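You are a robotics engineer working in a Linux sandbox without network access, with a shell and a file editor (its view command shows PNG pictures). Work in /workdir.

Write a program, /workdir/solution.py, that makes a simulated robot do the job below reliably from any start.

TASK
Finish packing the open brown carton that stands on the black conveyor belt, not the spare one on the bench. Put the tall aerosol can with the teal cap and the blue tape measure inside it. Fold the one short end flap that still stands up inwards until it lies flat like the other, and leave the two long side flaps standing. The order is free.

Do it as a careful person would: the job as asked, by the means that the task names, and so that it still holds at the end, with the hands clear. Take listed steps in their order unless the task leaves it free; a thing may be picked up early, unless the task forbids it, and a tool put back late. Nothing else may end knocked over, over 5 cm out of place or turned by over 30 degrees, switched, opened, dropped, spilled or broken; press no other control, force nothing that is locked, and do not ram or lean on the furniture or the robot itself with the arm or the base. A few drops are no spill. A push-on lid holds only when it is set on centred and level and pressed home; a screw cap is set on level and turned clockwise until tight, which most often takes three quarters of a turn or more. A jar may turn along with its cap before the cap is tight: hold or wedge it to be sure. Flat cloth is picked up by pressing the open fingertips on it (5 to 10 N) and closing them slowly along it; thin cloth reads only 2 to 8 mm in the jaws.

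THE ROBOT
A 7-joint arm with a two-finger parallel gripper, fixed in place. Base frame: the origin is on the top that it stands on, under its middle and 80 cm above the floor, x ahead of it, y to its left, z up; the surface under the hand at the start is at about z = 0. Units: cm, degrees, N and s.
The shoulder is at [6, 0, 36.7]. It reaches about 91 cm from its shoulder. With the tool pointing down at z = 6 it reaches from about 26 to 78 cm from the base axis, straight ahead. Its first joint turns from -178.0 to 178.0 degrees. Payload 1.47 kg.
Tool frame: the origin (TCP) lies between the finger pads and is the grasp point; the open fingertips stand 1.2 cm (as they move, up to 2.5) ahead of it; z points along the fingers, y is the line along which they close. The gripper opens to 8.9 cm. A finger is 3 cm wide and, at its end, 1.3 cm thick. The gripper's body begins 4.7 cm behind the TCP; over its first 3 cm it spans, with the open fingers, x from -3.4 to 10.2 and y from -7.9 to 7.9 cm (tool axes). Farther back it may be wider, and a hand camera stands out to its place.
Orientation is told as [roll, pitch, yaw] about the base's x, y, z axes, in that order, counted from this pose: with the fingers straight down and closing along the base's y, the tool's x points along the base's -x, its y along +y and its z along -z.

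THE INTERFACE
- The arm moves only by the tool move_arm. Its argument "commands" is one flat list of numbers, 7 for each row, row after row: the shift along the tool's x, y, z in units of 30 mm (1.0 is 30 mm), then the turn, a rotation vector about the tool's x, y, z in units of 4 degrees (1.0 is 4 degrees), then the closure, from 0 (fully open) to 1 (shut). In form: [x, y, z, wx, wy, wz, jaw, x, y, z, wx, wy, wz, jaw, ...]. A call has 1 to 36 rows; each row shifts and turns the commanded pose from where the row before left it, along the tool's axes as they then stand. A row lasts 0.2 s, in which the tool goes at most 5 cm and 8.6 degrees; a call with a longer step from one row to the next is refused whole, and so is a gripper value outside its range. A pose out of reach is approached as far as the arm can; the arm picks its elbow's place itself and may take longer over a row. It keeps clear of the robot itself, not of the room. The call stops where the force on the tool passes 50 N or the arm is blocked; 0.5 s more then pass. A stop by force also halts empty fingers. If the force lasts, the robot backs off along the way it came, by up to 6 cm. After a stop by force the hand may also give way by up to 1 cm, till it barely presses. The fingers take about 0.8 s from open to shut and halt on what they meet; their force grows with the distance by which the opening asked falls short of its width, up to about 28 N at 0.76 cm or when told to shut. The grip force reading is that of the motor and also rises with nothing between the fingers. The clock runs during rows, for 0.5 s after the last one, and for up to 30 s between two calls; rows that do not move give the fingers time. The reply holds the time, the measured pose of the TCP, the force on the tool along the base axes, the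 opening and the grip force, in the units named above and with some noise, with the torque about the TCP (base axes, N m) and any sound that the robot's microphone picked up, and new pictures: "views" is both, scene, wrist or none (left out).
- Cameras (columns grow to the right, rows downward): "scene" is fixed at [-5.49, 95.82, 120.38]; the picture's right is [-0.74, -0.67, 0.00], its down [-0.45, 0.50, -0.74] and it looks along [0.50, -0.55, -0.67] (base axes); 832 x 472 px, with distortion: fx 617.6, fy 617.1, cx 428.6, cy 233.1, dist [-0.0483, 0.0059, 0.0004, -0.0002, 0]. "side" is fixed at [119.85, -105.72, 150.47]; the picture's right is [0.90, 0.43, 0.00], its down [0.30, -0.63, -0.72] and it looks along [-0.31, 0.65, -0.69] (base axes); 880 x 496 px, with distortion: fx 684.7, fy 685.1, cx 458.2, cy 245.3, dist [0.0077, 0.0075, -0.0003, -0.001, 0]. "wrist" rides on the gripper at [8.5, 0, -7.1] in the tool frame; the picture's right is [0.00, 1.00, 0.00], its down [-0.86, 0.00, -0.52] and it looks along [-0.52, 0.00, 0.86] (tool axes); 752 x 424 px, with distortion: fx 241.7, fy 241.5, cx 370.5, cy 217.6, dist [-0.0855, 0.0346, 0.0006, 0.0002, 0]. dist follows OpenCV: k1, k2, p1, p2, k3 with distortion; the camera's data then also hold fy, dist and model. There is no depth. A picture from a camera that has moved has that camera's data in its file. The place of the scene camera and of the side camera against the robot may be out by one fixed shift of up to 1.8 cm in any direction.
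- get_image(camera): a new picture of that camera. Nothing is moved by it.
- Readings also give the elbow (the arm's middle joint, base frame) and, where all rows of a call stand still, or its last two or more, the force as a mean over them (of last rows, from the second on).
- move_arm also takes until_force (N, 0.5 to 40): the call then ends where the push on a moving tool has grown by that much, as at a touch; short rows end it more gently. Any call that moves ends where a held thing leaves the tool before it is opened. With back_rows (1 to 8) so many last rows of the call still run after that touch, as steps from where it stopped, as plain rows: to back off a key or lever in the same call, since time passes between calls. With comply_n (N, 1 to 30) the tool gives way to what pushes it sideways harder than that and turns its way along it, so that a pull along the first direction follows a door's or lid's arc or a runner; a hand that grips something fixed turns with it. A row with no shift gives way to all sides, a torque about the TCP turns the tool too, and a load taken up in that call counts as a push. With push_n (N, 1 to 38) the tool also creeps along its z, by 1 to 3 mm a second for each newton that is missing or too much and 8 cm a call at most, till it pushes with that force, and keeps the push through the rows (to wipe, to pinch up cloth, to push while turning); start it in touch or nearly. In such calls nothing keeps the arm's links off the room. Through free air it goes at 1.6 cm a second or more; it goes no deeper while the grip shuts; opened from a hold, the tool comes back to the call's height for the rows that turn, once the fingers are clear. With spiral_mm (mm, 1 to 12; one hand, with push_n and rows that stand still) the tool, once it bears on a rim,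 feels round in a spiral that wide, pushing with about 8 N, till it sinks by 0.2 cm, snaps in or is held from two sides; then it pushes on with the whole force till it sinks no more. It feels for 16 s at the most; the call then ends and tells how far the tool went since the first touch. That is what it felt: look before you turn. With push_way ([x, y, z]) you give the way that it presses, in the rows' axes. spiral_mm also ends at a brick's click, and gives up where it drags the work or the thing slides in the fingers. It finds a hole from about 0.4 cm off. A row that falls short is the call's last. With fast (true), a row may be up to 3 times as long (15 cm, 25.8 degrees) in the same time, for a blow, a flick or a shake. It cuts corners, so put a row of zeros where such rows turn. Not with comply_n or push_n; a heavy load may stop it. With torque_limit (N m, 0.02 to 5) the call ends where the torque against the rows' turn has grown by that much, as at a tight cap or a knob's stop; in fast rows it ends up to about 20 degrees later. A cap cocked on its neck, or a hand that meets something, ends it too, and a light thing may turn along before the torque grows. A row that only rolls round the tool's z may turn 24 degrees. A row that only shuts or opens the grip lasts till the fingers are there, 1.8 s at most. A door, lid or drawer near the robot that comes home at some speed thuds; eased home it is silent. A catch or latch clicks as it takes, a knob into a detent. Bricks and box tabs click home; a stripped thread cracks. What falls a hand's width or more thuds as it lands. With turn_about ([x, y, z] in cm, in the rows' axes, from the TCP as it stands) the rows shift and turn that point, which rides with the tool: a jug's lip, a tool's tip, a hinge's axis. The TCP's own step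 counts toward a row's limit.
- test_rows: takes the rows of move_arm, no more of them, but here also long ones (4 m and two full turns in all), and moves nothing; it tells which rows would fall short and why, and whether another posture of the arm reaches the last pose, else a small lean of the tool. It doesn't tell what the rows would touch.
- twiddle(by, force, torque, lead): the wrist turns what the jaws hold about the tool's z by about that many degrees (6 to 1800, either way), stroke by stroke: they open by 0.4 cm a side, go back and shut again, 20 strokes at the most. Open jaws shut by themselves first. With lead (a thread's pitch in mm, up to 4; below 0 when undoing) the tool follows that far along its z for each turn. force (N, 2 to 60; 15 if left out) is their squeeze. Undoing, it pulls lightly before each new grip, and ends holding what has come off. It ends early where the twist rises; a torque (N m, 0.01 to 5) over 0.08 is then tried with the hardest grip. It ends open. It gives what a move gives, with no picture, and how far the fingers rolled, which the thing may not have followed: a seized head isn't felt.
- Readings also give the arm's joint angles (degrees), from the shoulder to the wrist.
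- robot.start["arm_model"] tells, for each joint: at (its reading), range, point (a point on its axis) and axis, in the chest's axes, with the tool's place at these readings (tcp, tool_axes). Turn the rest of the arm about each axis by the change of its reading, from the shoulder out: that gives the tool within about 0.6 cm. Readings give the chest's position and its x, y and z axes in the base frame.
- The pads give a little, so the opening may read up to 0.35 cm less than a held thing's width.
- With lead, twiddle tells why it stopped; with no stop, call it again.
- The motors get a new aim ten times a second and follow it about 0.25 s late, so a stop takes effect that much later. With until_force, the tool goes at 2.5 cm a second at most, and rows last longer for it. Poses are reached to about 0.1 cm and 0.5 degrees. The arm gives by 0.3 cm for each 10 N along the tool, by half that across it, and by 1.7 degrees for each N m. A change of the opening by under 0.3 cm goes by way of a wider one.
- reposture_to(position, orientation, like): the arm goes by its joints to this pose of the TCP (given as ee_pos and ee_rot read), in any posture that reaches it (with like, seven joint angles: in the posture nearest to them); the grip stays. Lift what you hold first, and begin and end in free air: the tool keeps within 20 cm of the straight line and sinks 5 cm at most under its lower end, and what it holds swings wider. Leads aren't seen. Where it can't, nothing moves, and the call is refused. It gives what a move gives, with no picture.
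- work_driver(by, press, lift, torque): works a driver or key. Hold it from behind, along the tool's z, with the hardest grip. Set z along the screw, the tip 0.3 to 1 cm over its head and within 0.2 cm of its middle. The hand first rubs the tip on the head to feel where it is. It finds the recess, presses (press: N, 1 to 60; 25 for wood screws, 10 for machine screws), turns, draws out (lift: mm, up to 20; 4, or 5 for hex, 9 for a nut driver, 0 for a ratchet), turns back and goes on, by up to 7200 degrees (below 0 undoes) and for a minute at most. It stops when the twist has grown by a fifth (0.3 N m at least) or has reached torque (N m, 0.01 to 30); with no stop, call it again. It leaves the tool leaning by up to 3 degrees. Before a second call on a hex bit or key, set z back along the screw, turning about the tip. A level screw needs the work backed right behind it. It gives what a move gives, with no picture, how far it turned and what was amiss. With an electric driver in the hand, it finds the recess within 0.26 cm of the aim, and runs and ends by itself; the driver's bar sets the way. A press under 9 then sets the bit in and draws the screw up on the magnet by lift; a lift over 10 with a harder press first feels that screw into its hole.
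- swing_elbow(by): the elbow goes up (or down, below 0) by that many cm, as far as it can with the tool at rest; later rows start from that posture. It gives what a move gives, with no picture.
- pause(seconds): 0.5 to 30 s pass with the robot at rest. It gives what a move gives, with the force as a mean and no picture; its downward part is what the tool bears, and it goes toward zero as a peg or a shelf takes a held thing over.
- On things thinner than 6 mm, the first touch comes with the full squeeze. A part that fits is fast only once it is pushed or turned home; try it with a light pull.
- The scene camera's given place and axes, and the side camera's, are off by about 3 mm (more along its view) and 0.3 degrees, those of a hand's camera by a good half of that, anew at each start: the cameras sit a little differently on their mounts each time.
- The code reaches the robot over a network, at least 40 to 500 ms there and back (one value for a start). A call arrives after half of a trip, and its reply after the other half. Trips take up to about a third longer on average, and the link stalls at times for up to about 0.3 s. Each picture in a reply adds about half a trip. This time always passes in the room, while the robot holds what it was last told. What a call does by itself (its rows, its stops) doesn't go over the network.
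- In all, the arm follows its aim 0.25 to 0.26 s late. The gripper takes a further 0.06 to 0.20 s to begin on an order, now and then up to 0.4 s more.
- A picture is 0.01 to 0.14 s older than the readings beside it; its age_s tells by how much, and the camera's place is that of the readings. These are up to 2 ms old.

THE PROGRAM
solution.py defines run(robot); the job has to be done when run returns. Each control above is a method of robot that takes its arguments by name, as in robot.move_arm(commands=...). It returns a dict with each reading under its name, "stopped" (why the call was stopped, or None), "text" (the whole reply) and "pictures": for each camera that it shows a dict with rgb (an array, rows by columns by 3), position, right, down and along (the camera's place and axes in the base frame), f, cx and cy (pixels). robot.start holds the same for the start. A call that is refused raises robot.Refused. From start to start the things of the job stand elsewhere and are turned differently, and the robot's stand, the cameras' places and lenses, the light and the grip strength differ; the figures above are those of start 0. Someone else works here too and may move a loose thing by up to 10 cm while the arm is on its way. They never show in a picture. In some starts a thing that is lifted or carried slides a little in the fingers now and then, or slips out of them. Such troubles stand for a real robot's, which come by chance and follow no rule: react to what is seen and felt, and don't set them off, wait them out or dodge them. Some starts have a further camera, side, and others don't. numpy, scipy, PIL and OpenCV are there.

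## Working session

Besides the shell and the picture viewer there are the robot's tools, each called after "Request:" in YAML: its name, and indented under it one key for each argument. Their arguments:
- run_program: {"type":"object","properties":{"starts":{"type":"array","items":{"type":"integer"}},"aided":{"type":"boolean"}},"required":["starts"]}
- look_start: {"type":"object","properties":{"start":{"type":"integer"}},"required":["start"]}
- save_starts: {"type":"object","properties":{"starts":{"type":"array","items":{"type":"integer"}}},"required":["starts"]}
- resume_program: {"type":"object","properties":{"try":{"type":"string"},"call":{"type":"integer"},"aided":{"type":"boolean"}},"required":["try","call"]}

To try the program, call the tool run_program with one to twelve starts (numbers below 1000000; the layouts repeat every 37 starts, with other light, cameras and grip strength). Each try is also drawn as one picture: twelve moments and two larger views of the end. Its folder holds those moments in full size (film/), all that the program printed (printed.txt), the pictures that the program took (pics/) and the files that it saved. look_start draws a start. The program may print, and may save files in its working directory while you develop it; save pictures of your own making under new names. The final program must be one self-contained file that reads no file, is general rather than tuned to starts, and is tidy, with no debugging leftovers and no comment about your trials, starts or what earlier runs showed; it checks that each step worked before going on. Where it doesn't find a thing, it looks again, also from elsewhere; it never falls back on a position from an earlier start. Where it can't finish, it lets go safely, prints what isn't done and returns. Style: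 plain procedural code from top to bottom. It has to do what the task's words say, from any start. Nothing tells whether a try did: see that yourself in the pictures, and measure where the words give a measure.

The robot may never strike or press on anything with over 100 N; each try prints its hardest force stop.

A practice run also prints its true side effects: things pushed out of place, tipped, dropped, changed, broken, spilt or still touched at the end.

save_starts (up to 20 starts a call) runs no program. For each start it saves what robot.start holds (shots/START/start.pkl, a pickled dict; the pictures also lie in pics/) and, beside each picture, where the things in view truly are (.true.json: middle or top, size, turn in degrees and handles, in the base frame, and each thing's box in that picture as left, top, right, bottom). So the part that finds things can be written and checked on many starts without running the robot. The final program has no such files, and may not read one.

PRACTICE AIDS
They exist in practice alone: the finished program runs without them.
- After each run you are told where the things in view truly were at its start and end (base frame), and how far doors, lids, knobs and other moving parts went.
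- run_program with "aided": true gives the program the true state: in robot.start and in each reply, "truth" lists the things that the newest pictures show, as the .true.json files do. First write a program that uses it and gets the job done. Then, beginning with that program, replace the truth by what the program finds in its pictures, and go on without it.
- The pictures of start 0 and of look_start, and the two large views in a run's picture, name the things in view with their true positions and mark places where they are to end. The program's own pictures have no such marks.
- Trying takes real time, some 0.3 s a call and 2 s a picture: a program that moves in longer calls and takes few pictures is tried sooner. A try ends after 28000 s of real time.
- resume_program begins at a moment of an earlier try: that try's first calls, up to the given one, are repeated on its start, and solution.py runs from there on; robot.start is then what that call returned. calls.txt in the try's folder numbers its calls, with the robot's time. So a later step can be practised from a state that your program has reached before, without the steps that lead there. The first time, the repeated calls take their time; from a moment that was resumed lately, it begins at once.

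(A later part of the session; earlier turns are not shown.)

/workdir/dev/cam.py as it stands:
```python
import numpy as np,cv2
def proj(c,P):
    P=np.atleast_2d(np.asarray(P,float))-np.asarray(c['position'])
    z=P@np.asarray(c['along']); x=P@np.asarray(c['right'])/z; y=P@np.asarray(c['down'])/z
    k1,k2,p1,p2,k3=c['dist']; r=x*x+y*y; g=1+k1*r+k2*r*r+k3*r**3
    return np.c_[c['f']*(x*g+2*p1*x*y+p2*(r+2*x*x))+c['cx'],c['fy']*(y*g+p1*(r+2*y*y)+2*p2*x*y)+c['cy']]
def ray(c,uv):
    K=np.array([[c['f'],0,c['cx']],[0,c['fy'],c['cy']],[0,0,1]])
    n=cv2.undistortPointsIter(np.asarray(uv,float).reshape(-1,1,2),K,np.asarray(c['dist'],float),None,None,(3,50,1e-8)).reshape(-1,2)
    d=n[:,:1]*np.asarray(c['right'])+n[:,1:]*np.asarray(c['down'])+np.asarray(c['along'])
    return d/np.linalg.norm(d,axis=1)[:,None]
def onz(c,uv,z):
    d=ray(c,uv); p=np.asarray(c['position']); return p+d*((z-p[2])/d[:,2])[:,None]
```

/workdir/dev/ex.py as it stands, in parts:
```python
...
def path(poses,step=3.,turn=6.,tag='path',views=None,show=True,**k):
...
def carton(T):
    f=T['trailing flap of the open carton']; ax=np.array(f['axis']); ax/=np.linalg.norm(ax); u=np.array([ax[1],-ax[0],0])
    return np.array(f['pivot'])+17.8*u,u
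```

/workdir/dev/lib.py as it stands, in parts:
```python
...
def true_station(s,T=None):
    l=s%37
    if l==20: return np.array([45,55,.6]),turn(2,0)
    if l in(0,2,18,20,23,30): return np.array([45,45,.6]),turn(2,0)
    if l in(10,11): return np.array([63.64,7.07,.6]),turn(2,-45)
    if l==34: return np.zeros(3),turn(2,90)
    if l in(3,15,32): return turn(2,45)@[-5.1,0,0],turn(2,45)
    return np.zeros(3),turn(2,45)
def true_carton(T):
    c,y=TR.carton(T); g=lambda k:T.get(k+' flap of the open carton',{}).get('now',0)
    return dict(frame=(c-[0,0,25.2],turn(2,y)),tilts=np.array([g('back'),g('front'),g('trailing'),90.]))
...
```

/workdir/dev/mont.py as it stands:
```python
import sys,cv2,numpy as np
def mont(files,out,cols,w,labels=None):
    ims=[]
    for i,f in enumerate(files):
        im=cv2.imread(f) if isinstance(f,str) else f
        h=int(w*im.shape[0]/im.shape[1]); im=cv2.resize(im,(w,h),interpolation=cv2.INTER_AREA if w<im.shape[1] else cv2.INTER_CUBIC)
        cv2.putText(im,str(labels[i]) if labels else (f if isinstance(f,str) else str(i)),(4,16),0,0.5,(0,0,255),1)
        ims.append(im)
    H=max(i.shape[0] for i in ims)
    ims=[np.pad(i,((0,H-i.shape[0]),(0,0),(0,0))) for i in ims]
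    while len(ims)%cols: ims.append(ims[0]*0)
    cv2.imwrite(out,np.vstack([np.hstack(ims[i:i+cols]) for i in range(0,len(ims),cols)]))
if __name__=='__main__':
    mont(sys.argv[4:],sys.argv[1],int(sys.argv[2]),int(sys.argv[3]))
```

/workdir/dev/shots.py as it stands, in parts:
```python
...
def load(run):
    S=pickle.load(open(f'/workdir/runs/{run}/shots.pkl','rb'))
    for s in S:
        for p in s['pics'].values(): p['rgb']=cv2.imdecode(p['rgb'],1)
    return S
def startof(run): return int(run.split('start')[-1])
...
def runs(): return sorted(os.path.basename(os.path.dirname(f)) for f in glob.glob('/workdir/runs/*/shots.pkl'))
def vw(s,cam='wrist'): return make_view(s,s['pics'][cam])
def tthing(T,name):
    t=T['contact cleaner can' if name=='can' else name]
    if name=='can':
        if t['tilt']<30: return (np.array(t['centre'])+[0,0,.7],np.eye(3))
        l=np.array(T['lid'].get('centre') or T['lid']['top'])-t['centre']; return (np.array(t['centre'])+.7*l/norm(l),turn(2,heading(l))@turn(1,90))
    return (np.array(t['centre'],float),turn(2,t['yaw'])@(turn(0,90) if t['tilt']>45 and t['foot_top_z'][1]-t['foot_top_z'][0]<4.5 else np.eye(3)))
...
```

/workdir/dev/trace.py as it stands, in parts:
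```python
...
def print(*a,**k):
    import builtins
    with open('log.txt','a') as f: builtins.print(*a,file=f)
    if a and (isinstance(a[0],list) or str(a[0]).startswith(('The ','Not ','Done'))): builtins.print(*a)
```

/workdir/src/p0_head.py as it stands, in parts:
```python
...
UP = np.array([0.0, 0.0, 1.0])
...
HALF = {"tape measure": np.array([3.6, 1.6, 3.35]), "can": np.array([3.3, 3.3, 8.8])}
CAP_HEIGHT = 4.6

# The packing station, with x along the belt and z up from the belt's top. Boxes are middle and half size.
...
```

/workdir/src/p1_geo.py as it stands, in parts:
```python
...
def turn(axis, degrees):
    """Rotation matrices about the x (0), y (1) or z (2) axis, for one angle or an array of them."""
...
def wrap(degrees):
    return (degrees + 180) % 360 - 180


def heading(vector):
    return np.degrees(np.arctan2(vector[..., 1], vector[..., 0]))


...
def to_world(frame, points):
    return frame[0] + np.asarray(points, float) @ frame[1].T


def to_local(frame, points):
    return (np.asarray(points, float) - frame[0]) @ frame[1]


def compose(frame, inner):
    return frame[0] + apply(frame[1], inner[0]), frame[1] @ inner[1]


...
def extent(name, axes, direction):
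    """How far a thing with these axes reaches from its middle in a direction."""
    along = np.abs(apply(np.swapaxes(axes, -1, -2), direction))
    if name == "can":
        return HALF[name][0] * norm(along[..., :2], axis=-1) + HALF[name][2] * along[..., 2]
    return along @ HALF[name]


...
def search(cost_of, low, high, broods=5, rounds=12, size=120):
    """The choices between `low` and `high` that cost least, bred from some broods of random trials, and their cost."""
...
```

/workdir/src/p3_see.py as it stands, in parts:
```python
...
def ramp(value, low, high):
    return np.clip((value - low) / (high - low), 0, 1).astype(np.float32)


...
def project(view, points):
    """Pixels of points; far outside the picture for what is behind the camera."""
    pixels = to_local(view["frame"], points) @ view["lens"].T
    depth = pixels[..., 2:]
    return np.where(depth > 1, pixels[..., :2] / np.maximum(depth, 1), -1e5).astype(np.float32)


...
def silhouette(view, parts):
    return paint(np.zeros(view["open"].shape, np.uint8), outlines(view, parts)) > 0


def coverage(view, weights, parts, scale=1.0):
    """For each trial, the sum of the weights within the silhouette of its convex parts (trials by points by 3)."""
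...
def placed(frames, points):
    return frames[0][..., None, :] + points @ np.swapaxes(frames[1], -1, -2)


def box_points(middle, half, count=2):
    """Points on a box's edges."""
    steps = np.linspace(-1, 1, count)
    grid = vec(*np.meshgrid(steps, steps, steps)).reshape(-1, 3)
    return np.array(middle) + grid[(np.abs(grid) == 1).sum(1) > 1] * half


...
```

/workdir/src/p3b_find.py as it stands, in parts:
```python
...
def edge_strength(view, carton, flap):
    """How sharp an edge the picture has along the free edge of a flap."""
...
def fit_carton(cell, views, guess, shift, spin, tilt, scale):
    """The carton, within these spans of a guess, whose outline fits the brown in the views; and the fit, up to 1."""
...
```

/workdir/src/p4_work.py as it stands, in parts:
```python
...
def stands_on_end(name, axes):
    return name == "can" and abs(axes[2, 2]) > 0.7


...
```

```bash
cd /workdir; cat >> src/p3b_find.py <<'E'


def fit_end_flap(views, carton):
    """The tilt at which the end flap's free edge lies on an edge in all views, and how sharp that is."""
    angles = np.arange(-40.0, 130.0)
    trials = dict(carton, tilts=np.where(np.arange(4) == END_FLAP, angles[:, None], carton["tilts"]))
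    sharpness = np.mean([edge_strength(view, trials, END_FLAP) for view in views], 0)
    return angles, sharpness
E
cat > dev/t2.py <<'E'
import sys; sys.path.insert(0,'/workdir/dev')
from shots import *
np.set_printoptions(precision=1)
def cerr(c,t): return np.r_[to_local(t['frame'],c['frame'][0])[:2],wrap(heading(c['frame'][1][:,0])-heading(t['frame'][1][:,0])),(c['tilts']-t['tilts'])[:3]]
def half(c): return dict(c,frame=(c['frame'][0],turn(2,180)@c['frame'][1]))
ims=[]
for r in runs():
    S=load(r); st=true_station(startof(r)); cell=dict(station=st)
    V=[vw(S[0],'scene'),vw(S[0],'side'),vw(S[0]),vw(S[1])]; T=true_carton(S[3]['T'])
    t=time.time()
    g=dict(frame=compose(st,((45,0,0),np.eye(3))),tilts=np.array([0,0,0,90.]))
    c,f=fit_carton(cell,V,g,30,180,0,.25); print(r,'coarse',cerr(c,T)[:3],'%.2f %.1fs'%(f,time.time()-t),end=' | ')
    for i in range(len(S)-1):
        if S[i]['tag']=='carton' and S[i+1]['tag']=='carton':
            V=[vw(S[i]),vw(S[i+1])]; T=true_carton(S[i+1]['T']); t=time.time()
            if i==2:
                fits=[fit_carton(cell,V,k,8,20,10,.5) for k in(c,half(c))]; c,f=max(fits,key=lambda x:x[1]); print('%.2f %.2f'%(fits[0][1],fits[1][1]),end=' ')
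            else:
                c=dict(frame=(T['frame'][0]+[2,-1,0],turn(2,4)@T['frame'][1]),tilts=np.array([0,0,90*(T['tilts'][2]>45),90.])); c,f=fit_carton(cell,V,c,8,20,10,.5); print(' '*30,end='')
            c,f=fit_carton(cell,V,c,1.5,3,6,1)
            a,sh=fit_end_flap(V,c); far=np.abs(a-a[sh.argmax()])>10
            print(cerr(c,T),'%.2f'%f,'flap %.0f (%.0f) %.2f next %.2f@%.0f'%(a[sh.argmax()],T['tilts'][2],sh.max(),sh[far].max(),a[far][sh[far].argmax()]),'%.1fs'%(time.time()-t))
E
python dev/t2.py
```

```text
009_start0 coarse [ 0.3 -0.7 -0.1] 0.77 0.3s | 0.95 0.76 [ 0.2  0.  -0.2 -0.5  0.5  0.1] 0.95 flap 3 (3) 1.00 next 0.42@-20 0.9s
                              [-0.1 -0.4  1.2 -4.5  4.   7.8] 0.64 flap 5 (3) 0.80 next 0.50@-27 0.7s
                              [ 0.2 -0.4  0.7 -5.4  4.5 10. ] 0.83 flap 86 (90) 0.85 next 0.71@75 1.0s
                              [ 0.1  0.2  0.5  0.4 -0.2  0. ] 0.70 flap 85 (89) 0.87 next 0.54@-11 0.8s
009_start3 coarse [  -3.9   -0.1 -179.2] 0.40 0.4s | 0.75 0.88 [-0.2  0.6  0.5  1.3 -1.1  0.6] 0.96 flap 4 (3) 1.00 next 0.37@99 1.1s
                              [ 0.2  0.3 -0.   0.1  0.7  3.2] 0.95 flap 86 (90) 0.93 next 0.56@-10 0.7s
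010_start1 coarse [-0.  -0.1 -0. ] 0.80 0.3s | 0.94 0.78 [ 0.1  0.1 -0.1  2.5 -0.3  1.4] 0.96 flap 4 (3) 1.00 next 0.40@80 1.2s
                              [ 0.1  0.4 -0.1  4.4 -1.2 -0.8] 0.93 flap 89 (90) 0.95 next 0.51@-11 0.8s
010_start10 coarse [ 1.   0.5 -0.2] 0.59 0.3s | 0.95 0.76 [ 0.2  0.5 -0.6  0.4 -0.7  0.6] 0.95 flap 3 (3) 0.98 next 0.37@-22 1.0s
                              [-1.4  0.3 -0.5  0.1  1.7 31.9] 0.89 flap -24 (-33) 0.73 next 0.53@-7 0.7s
                              [ 0.   0.4  0.4 -1.3  1.9 -0.4] 0.97 flap 89 (90) 0.90 next 0.54@-9 0.7s
                              [ 0.4  0.4 -0.5  0.8  1.5 -0.9] 0.86 flap 89 (90) 0.92 next 0.62@-7 0.7s
010_start12 coarse [ 0.6  0.1 -0.9] 0.54 0.3s | 0.95 0.96 [ -0.2  -0.3 179.7   1.5   0.8  -1.7] 0.96 flap 93 (3) 0.96 next 0.73@56 0.9s
                              [ 0.  -0.4 -0.7  0.1  0.4  1.8] 0.89 flap 90 (90) 0.98 next 0.77@129 0.7s
010_start2 coarse [0.8 0.  0.3] 0.70 0.3s | 0.94 0.89 [-0.  -0.4  0.3 -0.6  1.9  1.8] 0.96 flap 6 (3) 1.00 next 0.41@-5 1.0s
                              [-0.1 -0.5 -0.  -0.8  2.4  2. ] 0.90 flap 5 (3) 1.00 next 0.31@125 0.7s
                              [ 0.1 -0.4 -0.3 -0.2  2.2  6.7] 0.86 flap 90 (90) 1.00 next 0.69@101 0.7s
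                              [ 0.1 -0.6  0.1 -2.   2.7  4.4] 0.93 flap 91 (90) 1.00 next 0.61@7 0.7s
010_start20 coarse [ 0.3  0.2 -0.1] 0.72 0.3s | 0.93 0.72 [ 0.2  0.2  0.2  0.7  1.  -1.7] 0.93 flap 1 (3) 1.00 next 0.29@-29 1.0s
                              [-0.3 -0.2  0.   0.   1.4 32.3] 0.88 flap -5 (-28) 0.84 next 0.70@-26 0.7s
                              [-1.3  0.  -0.6  3.1  1.6 61.3] 0.82 flap -14 (-58) 0.66 next 0.39@25 0.7s
                              [-0.7 -0.8  0.5 -4.4  5.  73.3] 0.79 flap 3 (-89) 0.78 next 0.43@109 0.7s
010_start23 coarse [ 0.1 -0.2  1. ] 0.62 0.3s | 0.92 0.79 [-0.1 -0.  -0.3  2.9  0.2  2.7] 0.94 flap 5 (3) 1.00 next 0.34@-16 1.1s
                              [-0.2  0.4  0.5  4.  -1.7  1.2] 0.75 flap 4 (2) 0.83 next 0.48@-22 0.8s
                              [-0.1  0.2  0.3  3.3 -0.1 -2.6] 0.90 flap 89 (90) 0.93 next 0.52@-11 0.8s
                              [-0.3  0.2  0.   3.5 -1.2 -2.8] 0.81 flap 89 (90) 0.87 next 0.56@-10 0.8s
                              [-0.1  0.3  0.1  3.5 -0.9 -5.1] 0.84 flap 88 (90) 0.89 next 0.52@-6 0.8s
010_start30 coarse [  -0.     0.3 -179.7] 0.59 0.3s | 0.79 0.94 [-0.1  0.3  0.4  1.3  1.3 -0.2] 0.95 flap 5 (3) 0.94 next 0.40@-24 1.1s
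                              [-0.1  0.3  0.   2.1  0.1 -5.3] 0.71 flap 2 (3) 0.96 next 0.51@-37 0.9s
                              [-0.2  0.2 -0.1  0.8  1.4  1.9] 0.77 flap 5 (3) 0.80 next 0.47@-25 0.9s
010_start33 coarse [-0.   0.3 -2.2] 0.29 0.5s | 0.96 0.98 [ -1.6  -0.4 179.8   2.3  -0.1 -11.1] 0.96 flap 105 (3) 0.96 next 0.95@-9 1.2s
010_start34 coarse [ 0.1 -0.2  2.2] 0.62 0.4s | 0.90 0.78 [ 0.5 -0.6 -0.6 -2.3  3.2  1.6] 0.93 flap 3 (3) 0.96 next 0.54@-28 1.2s
                              [ 0.4 -0.7 -0.4  4.7  3.3  9.1] 0.91 flap 89 (90) 1.00 next 0.70@-13 0.9s
010_start4 coarse [ 0.2 -0.1 -0.5] 0.62 0.4s | 0.94 0.96 [ -0.2  -0.3 179.8   3.2   0.4  -1.6] 0.97 flap 97 (3) 0.96 next 0.81@57 1.2s
010_start6 coarse [-0.2  0.4  0.5] 0.65 0.4s | 0.98 0.89 [ 0.1  0.   0.3 -1.   0.7  0.2] 0.98 flap 3 (3) 1.00 next 0.48@122 1.4s
                              [-0.3 -0.1  0.1 -1.4  0.6  6.7] 0.91 flap 90 (90) 0.94 next 0.66@104 0.8s
010_start9 coarse [-0.4 -0.2  1.1] 0.50 0.3s | 0.96 0.92 [-0.2  0.   0.3  1.2 -0.4  1.8] 0.97 flap 5 (3) 1.00 next 0.38@-21 1.0s
                              [-0.1  0.3  0.3  1.8 -0.2  5.4] 0.91 flap 90 (90) 1.00 next 0.61@113 0.8s
```

```bash
cd /workdir; cat > dev/v4.py <<'E'
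import sys; sys.path.insert(0,'/workdir/dev')
from shots import *
ims=[];lab=[]
a=np.radians(np.arange(0,181,20))
prof=np.r_[np.c_[3.45*np.cos(a),3.35*np.sin(a)],[(-3.3,-2),(-2,-3.35),(3.5,-3.35)]]
TP=np.vstack([vec(prof[:,0],y,prof[:,1]) for y in(-1.6,1.6)])
for r in runs():
    S=load(r)
    for s in S:
        if 'tape' not in s['tag']: continue
        v=vw(s); f=tthing(s['T'],'tape measure'); c=project(v,f[0]); d=to_local(v['frame'],f[0])[2]; k=int(7*242/d)
        im=v['rgb'][...,::-1].copy(); 
        if f[0][2]<5 and to_local(true_carton(s['T'])['frame'],f[0])[0]**2<300 and to_local(true_carton(s['T'])['frame'],f[0])[1]**2<144: im=np.uint8(np.clip(im*3.0,0,255))
        M=np.array([[120/k,0,120-c[0]*120/k],[0,120/k,120-c[1]*120/k]]); im=cv2.warpAffine(im,M,(240,240),flags=cv2.INTER_CUBIC)
        P=project(v,to_world(f,box_points((0,0,0),HALF['tape measure'])))@M[:,:2].T+M[:,2]
        for p in P: cv2.circle(im,tuple(np.int32(p)),1,(0,255,0),-1)
        p=project(v,to_world(f,[(4.5,0,-3.35)]))[0]@M[:,:2].T+M[:,2]; cv2.circle(im,tuple(np.int32(p)),2,(0,0,255),-1)
        ims.append(im); lab.append(r[9:]+s['tag'][:5])
print(len(ims)); mont(ims[:48],'m/a6.png',8,240,lab)
E
python dev/v4.py
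```

```text
52
```

View /workdir/m/a6.png

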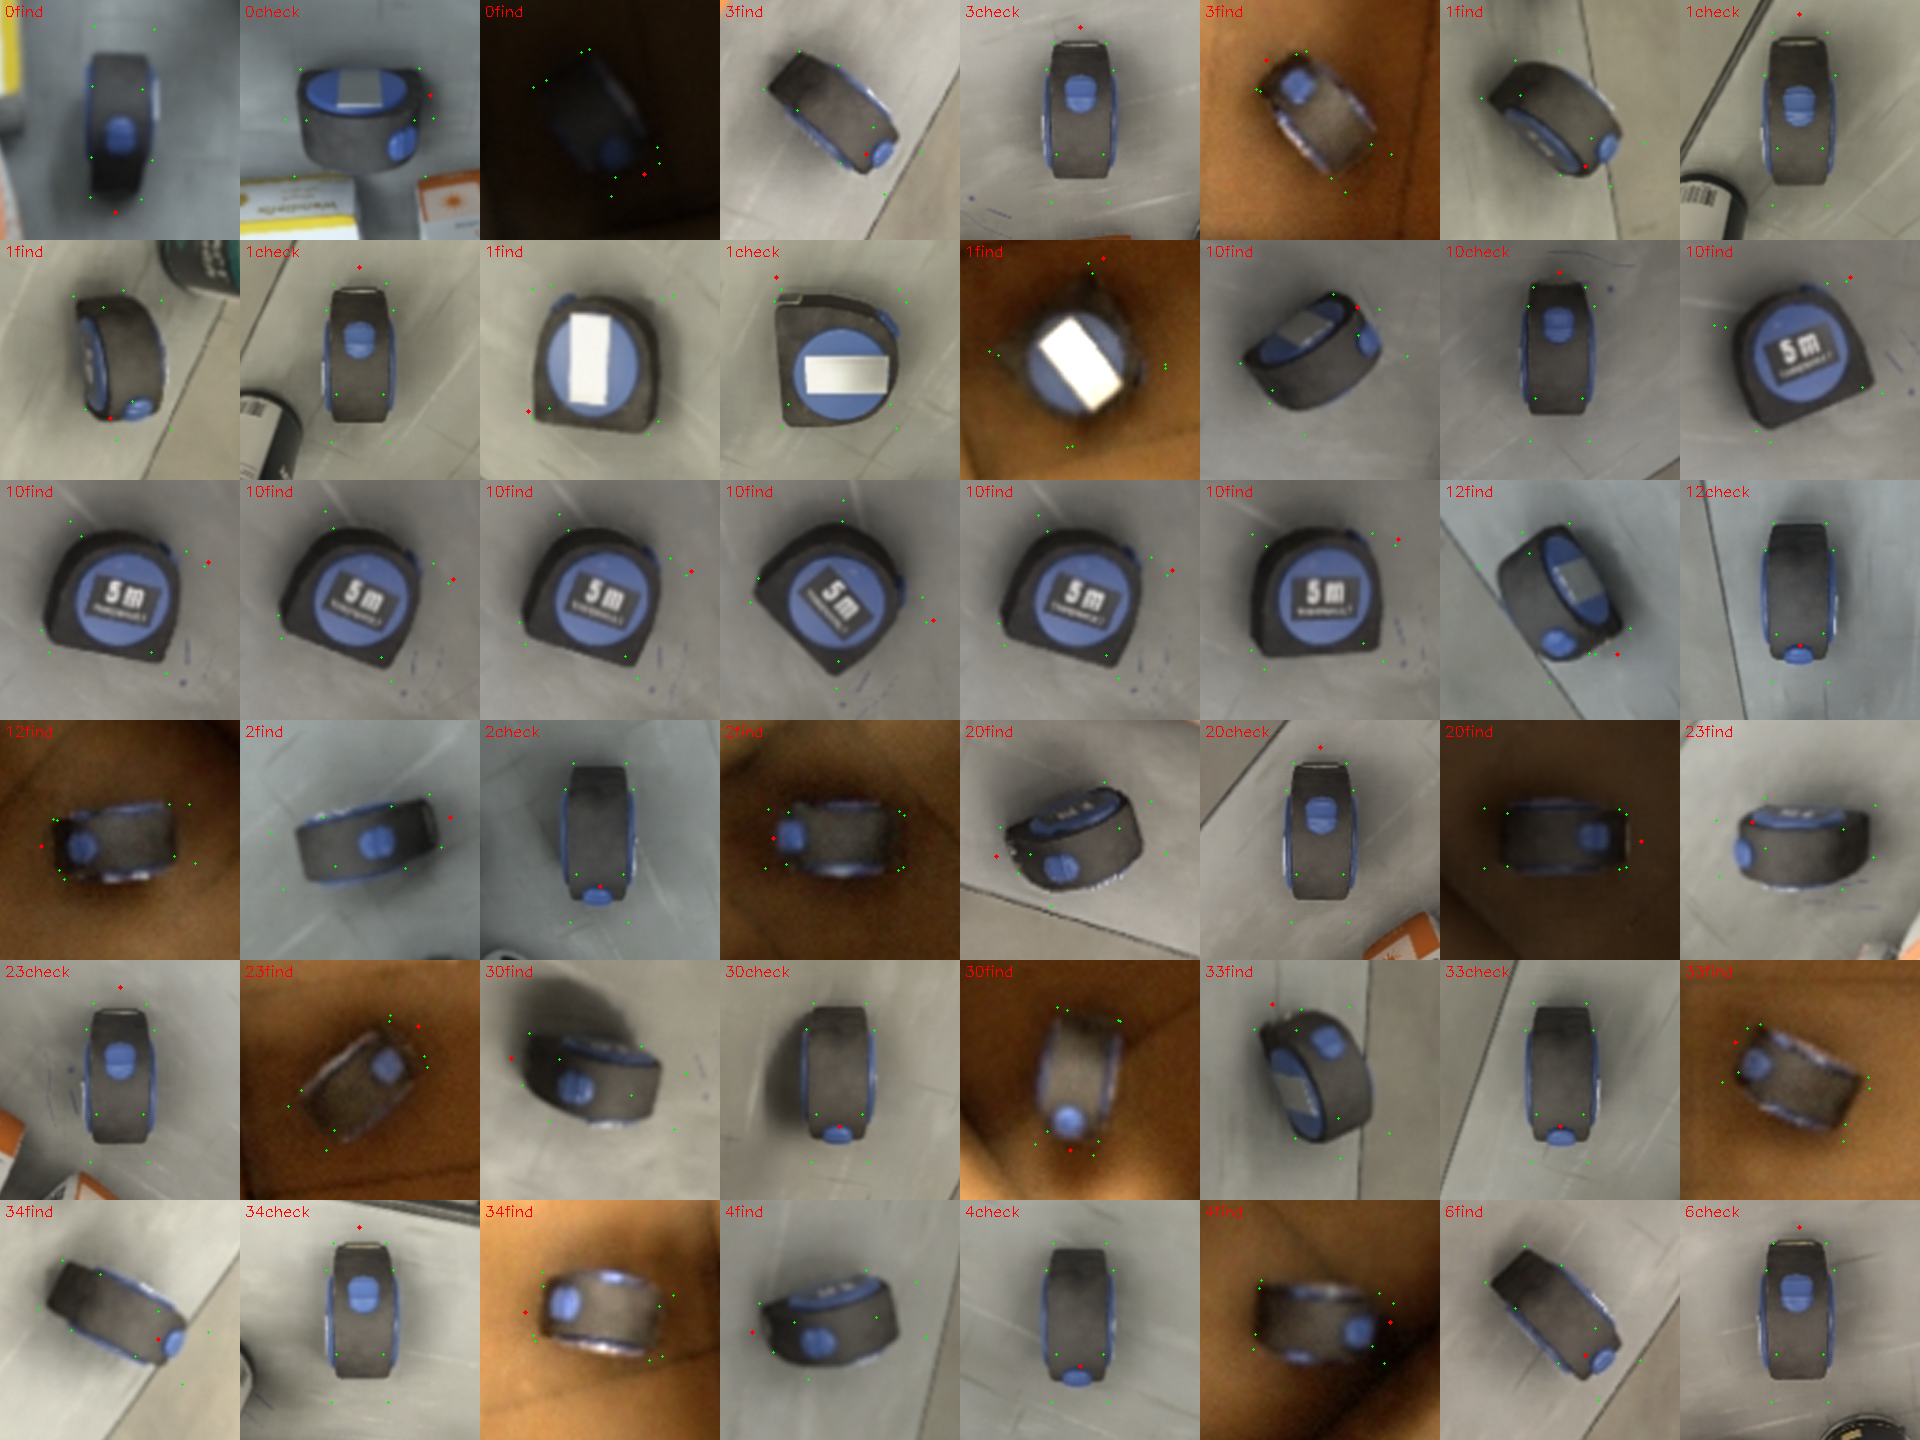

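```bash
cd /workdir; cat > src/p3c_things.py <<'E'


# ---------------------------------------------------------------- finding the things to pack

def thing_parts(name):
    """Convex parts of a thing: points, the cue that marks them in a picture, and the cue's weight."""
    angles = np.radians(np.arange(0, 360, 22.5))
    cos, sin = np.cos(angles), np.sin(angles)
    if name == "can":
        rims = [vec(3.3 * cos, 3.3 * sin, z) for z in (8.8, 0.3, -8.8)]
        return [(np.vstack(rims[:2]), "teal", 1.0), (np.vstack(rims[1:]), "odd", 0.2)]
    case = [vec(3.4 * cos, y, np.where(sin < -0.1, -3.35, 3.3 * sin)) for y in (-1.5, 1.5)]
    return [(np.vstack(case + [box_points((0, 0, -3.35), (3.3, 1.4, 0))]), "dark", 1.0),
            (np.vstack([vec(2.6 * cos, y, 2.6 * sin) for y in (-1.6, 1.6)]), "blue", 0.3)]


def cues(view, region):
    """Maps of what marks the things, set against the ground that fills most of a region of the picture."""
    ground = region if region.any() else ~region
    darker = np.median(view["light"][ground]) - view["light"]
    bluer = np.median(view["tint"].real[ground]) - view["tint"].real
    dark = np.maximum(ramp(darker, 0.3, 0.75) * (1 - view["brown"]), ramp(bluer, 0.25, 0.55)) * (1 - view["teal"])
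    return {"dark": dark, "odd": np.maximum(dark, ramp(-darker, 0.1, 0.4)), "teal": view["teal"], "blue": view["blue"]}


def fit_thing(views, name, spot, shift, rests, rise=0.0):
    """The frame, within `shift` of a spot on the ground, at which a thing fits the views best, and its likeness."""
    parts, size = thing_parts(name), shift + HALF[name].max() + 3
    regions = [silhouette(view, [box_points(spot + HALF[name][2] * UP, (size, size, HALF[name][2]))]) & view["open"]
               for view in views]
    marks = [cues(view, region) for view, region in zip(views, regions)]
    fits = []
    for rest in rests:
        def frames(dx, dy, dz, yaw):
            return spot + vec(dx, dy, dz + extent(name, rest, UP)), turn(2, yaw) @ rest

        def cost_of(trials):
            return -sum(weight * norm(view["frame"][0] - spot) ** 2
                        * coverage(view, (mark[cue] - (0.5 if weight == 1 else 0.3)) * region, [placed(frames(*trials.T), points)])
                        for view, region, mark in zip(views, regions, marks) for points, cue, weight in parts)

        span = np.array([shift, shift, rise, 0 if stands_on_end(name, rest) else 180])
        best, cost = search(cost_of, -span, span, 4, 12, 60)
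        fits.append((cost, frames(*best)))
    frame = min(fits, key=lambda fit: fit[0])[1]
    return frame, likeness(views, marks, name, frame)


def likeness(views, marks, name, frame):
    """How much more a thing's outline is filled with its cue than what lies round it; the tape measure must show blue."""
    points, cue, _ = thing_parts(name)[0]
    filled, blue = [], []
    for view, mark in zip(views, marks):
        middle = points.mean(0)
        inner, outer = (silhouette(view, [to_world(frame, middle + (points - middle) * size)]) for size in (1, 1.7))
        if (inner & view["open"]).sum() > 0.6 * inner.sum():
            filled.append(mark[cue][inner & view["open"]].mean() - mark[cue][outer & ~inner].mean())
            blue.append(view["blue"][inner].mean())
    if not filled:
        return 0.0
    return np.mean(filled) * (1 if name == "can" else ramp(np.mean(blue), 0, 0.04))
E
python - <<'E'
s=open('/workdir/src/p0_head.py').read()
s=s.replace("CAP_HEIGHT = 4.6\n",'''RESTS = {"tape measure": [np.eye(3), np.array([[1.0, 0, 0], [0, 0, -1], [0, 1, 0]])],
         "can": [np.eye(3), np.array([[0.0, 0, 1], [0, 1, 0], [-1, 0, 0]])]}
''')
open('/workdir/src/p0_head.py','w').write(s)
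E
cat > dev/t3.py <<'E'
import sys; sys.path.insert(0,'/workdir/dev')
from shots import *
np.set_printoptions(precision=1)
for r in runs():
    S=load(r); out=[]
    for s in S:
        if not s['tag'].endswith(('tape measure','can')): continue
        name=s['tag'].split(' ',1)[1]; v=vw(s); f=tthing(s['T'],name)
        spot=f[0]-extent(name,f[1],UP)*UP; t=time.time()
        g,l=fit_thing([v],name,spot+[1.5,-1,0],4,RESTS[name])
        k=1 if abs(f[1][2,1])<.5 else 0
        dy=(heading(g[1][:,k])-heading(f[1][:,k])+90)%180-90 if name!='can' and k else 0
        out.append('%s%s %s %.0f° %.2f%s'%(s['tag'][0],name[0]+('*' if spot[2]>0.5 else ''),g[0]-f[0],dy,l,'' if abs(g[1][2,2]-f[1][2,2])<.5 else ' WRONG'))
    print(r[4:],'%.1fs'%(time.time()-t),' | '.join(out[:7]))
E
python dev/t3.py
```

```text
Traceback (most recent call last):
  File "/workdir/dev/t3.py", line 8, in <module>
    name=s['tag'].split(' ',1)[1]; v=vw(s); f=tthing(s['T'],name)
         ~~~~~~~~~~~~~~~~~~~~~^^^
IndexError: list index out of range
```

```bash
cd /workdir; sed -i "s/('tape measure','can')/('tape measure',' can')/" dev/t3.py; python dev/t3.py
```

```text
start0 0.2s ft [-2.2  0.7  0. ] -26° 0.65 | ct [-0.1 -0.3  0. ] -2° 0.56 | ft* [-0.1 -0.1  0. ] -6° 0.79 | fc [ 1.2 -0.4 -5.5] 0° 0.78 WRONG | cc [ 0.1 -0.   0. ] 0° 0.91 | fc [ 1.1 -0.2 -5.5] 0° 0.75 WRONG | cc [-0.3  0.1  0. ] 0° 0.87
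start3 0.2s ft [-0.2  0.3  0. ] 1° 0.72 | ct [ 0.2 -0.1  0. ] -3° 0.68 | ft* [-0.3  0.3  0. ] -14° 0.79 | fc [ 1.7 -0.2 -5.5] 0° 0.76 WRONG | cc [-0.2  0.2  0. ] 0° 0.83 | fc* [ 0.2 -0.1  0. ] 0° 0.91
start1 0.2s ft [-0.1  0.3  0. ] 4° 0.70 | ct [0. 0. 0.] -0° 0.72 | ft [-0.2  0.2  0. ] 0° 0.73 | ct [0.1 0.2 0. ] -0° 0.79 | ft [-0.  0. -0.] 0° 0.57 | ct [-0.  0. -0.] 0° 0.68 | ft* [-0.2 -0.  -0. ] 0° 0.89
start10 0.2s ft [-0.1  0.8  0. ] 4° 0.72 | ct [0.5 0.5 0. ] -4° 0.67 | ft [ 0.   0.8 -0. ] 0° 0.69 | ft [-0.2  0.8 -0. ] 0° 0.70 | ft [-0.3  0.7 -0. ] 0° 0.71 | ft [-0.2  0.7 -0. ] 0° 0.70 | ft [-0.4  0.6 -0. ] 0° 0.72
start12 0.2s ft [-0.6  0.4  0. ] 4° 0.67 | ct [-0.2 -0.1  0. ] -0° 0.67 | ft* [-0.   0.1  0. ] 7° 0.80 | fc [ 0.8 -1.2 -5.5] 0° 0.85 WRONG | cc [-0.2  0.1  0. ] 0° 0.87 | fc* [-0.1  0.2  0. ] 0° 0.95
start2 0.3s ft [-0.3  0.2  0. ] -2° 0.67 | ct [0.2 0.2 0. ] -0° 0.65 | ft* [-0.1  0.5  0. ] 1° 0.80 | fc [ 1.5 -0.7 -5.5] 0° 0.86 WRONG | cc [0.1 0.1 0. ] 0° 0.88 | fc [ 1.4 -0.3 -5.5] 0° 0.89 WRONG | cc [-0.3  0.3  0. ] 0° 0.86
start20 0.2s ft [-0.3  0.2  0. ] -1° 0.76 | ct [ 0.  -0.2  0. ] -3° 0.65 | ft* [ 0.1 -0.4  0. ] 1° 0.77 | fc [ 1.6 -0.6 -5.5] 0° 0.86 WRONG | cc [ 0.1 -0.1  0. ] 0° 0.91 | fc [ 1.5 -0.5 -5.5] 0° 0.86 WRONG | cc [-0.3 -0.   0. ] 0° 0.87
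start23 0.3s ft [0.1 0.2 0. ] 4° 0.67 | ct [0.  0.3 0. ] -1° 0.68 | ft* [-0.1 -0.   0. ] -4° 0.58 | fc [ 1.3 -1.1 -5.5] 0° 0.86 WRONG | cc [-0.2  0.   0. ] 0° 0.89 | fc [ 2.  -0.3 -5.5] 0° 0.82 WRONG | cc [-0.5  0.2  0. ] 0° 0.85
start30 0.2s ft [-1.7  0.7 -1.8] 74° 0.80 WRONG | ct [-0.8  1.1 -1.8] 74° 0.71 WRONG | ft* [0.2 0.2 0. ] 8° 0.76 | fc [ 2.1  0.1 -5.5] 0° 0.73 WRONG | cc [0.2 0.2 0. ] 0° 0.90 | fc [ 1.4  0.5 -5.5] 0° 0.75 WRONG | cc [-0.2  0.2  0. ] 0° 0.86
start33 0.2s ft [-0.2  0.3  0. ] 0° 0.71 | ct [-0.2 -0.   0. ] -0° 0.68 | ft* [-0.1  0.1  0. ] -8° 0.56 | fc [ 1.8 -0.2 -5.5] 0° 0.74 WRONG | cc [-0.3  0.1  0. ] 0° 0.85 | fc* [ 0.2 -0.   0. ] 0° 0.75
start34 0.2s ft [-0.3  0.2  0. ] 1° 0.58 | ct [0.1 0.1 0. ] -3° 0.62 | ft* [-0.5 -0.   0. ] 10° 0.75 | fc [ 1.2  1.3 -5.5] 0° 0.80 WRONG | cc [-0.2 -0.2  0. ] 0° 0.81 | fc* [-0.2  0.3  0. ] 0° 0.72
start4 0.2s ft [-0.4  0.2  0. ] -3° 0.76 | ct [-0.   0.1  0. ] -1° 0.75 | ft* [ 0.3 -0.2  0. ] -3° 0.78 | fc [ 1.7 -0.5 -5.5] 0° 0.77 WRONG | cc [-0.3  0.2  0. ] 0° 0.84 | fc* [-0.   0.2  0. ] 0° 0.93
start6 0.3s ft [-0.1  0.2  0. ] 1° 0.72 | ct [0.5 0.1 0. ] -3° 0.60 | ft* [-0.   0.2  0. ] -17° 0.72 | fc [ 1.8 -1.1 -5.5] 0° 0.83 WRONG | cc [0.  0.1 0. ] 0° 0.87 | fc* [0.2 0.1 0. ] 0° 0.91
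start9 0.2s ft [0.  0.3 0. ] 1° 0.75 | ct [0.2 0.1 0. ] -0° 0.80 | ft* [0.1 0.7 0. ] 26° 0.40 | fc [ 1.6 -0.5 -5.5] 0° 0.82 WRONG | cc [-0.3  0.2  0. ] 0° 0.84 | fc* [ 0.2 -0.2  0. ] 0° 0.91
```

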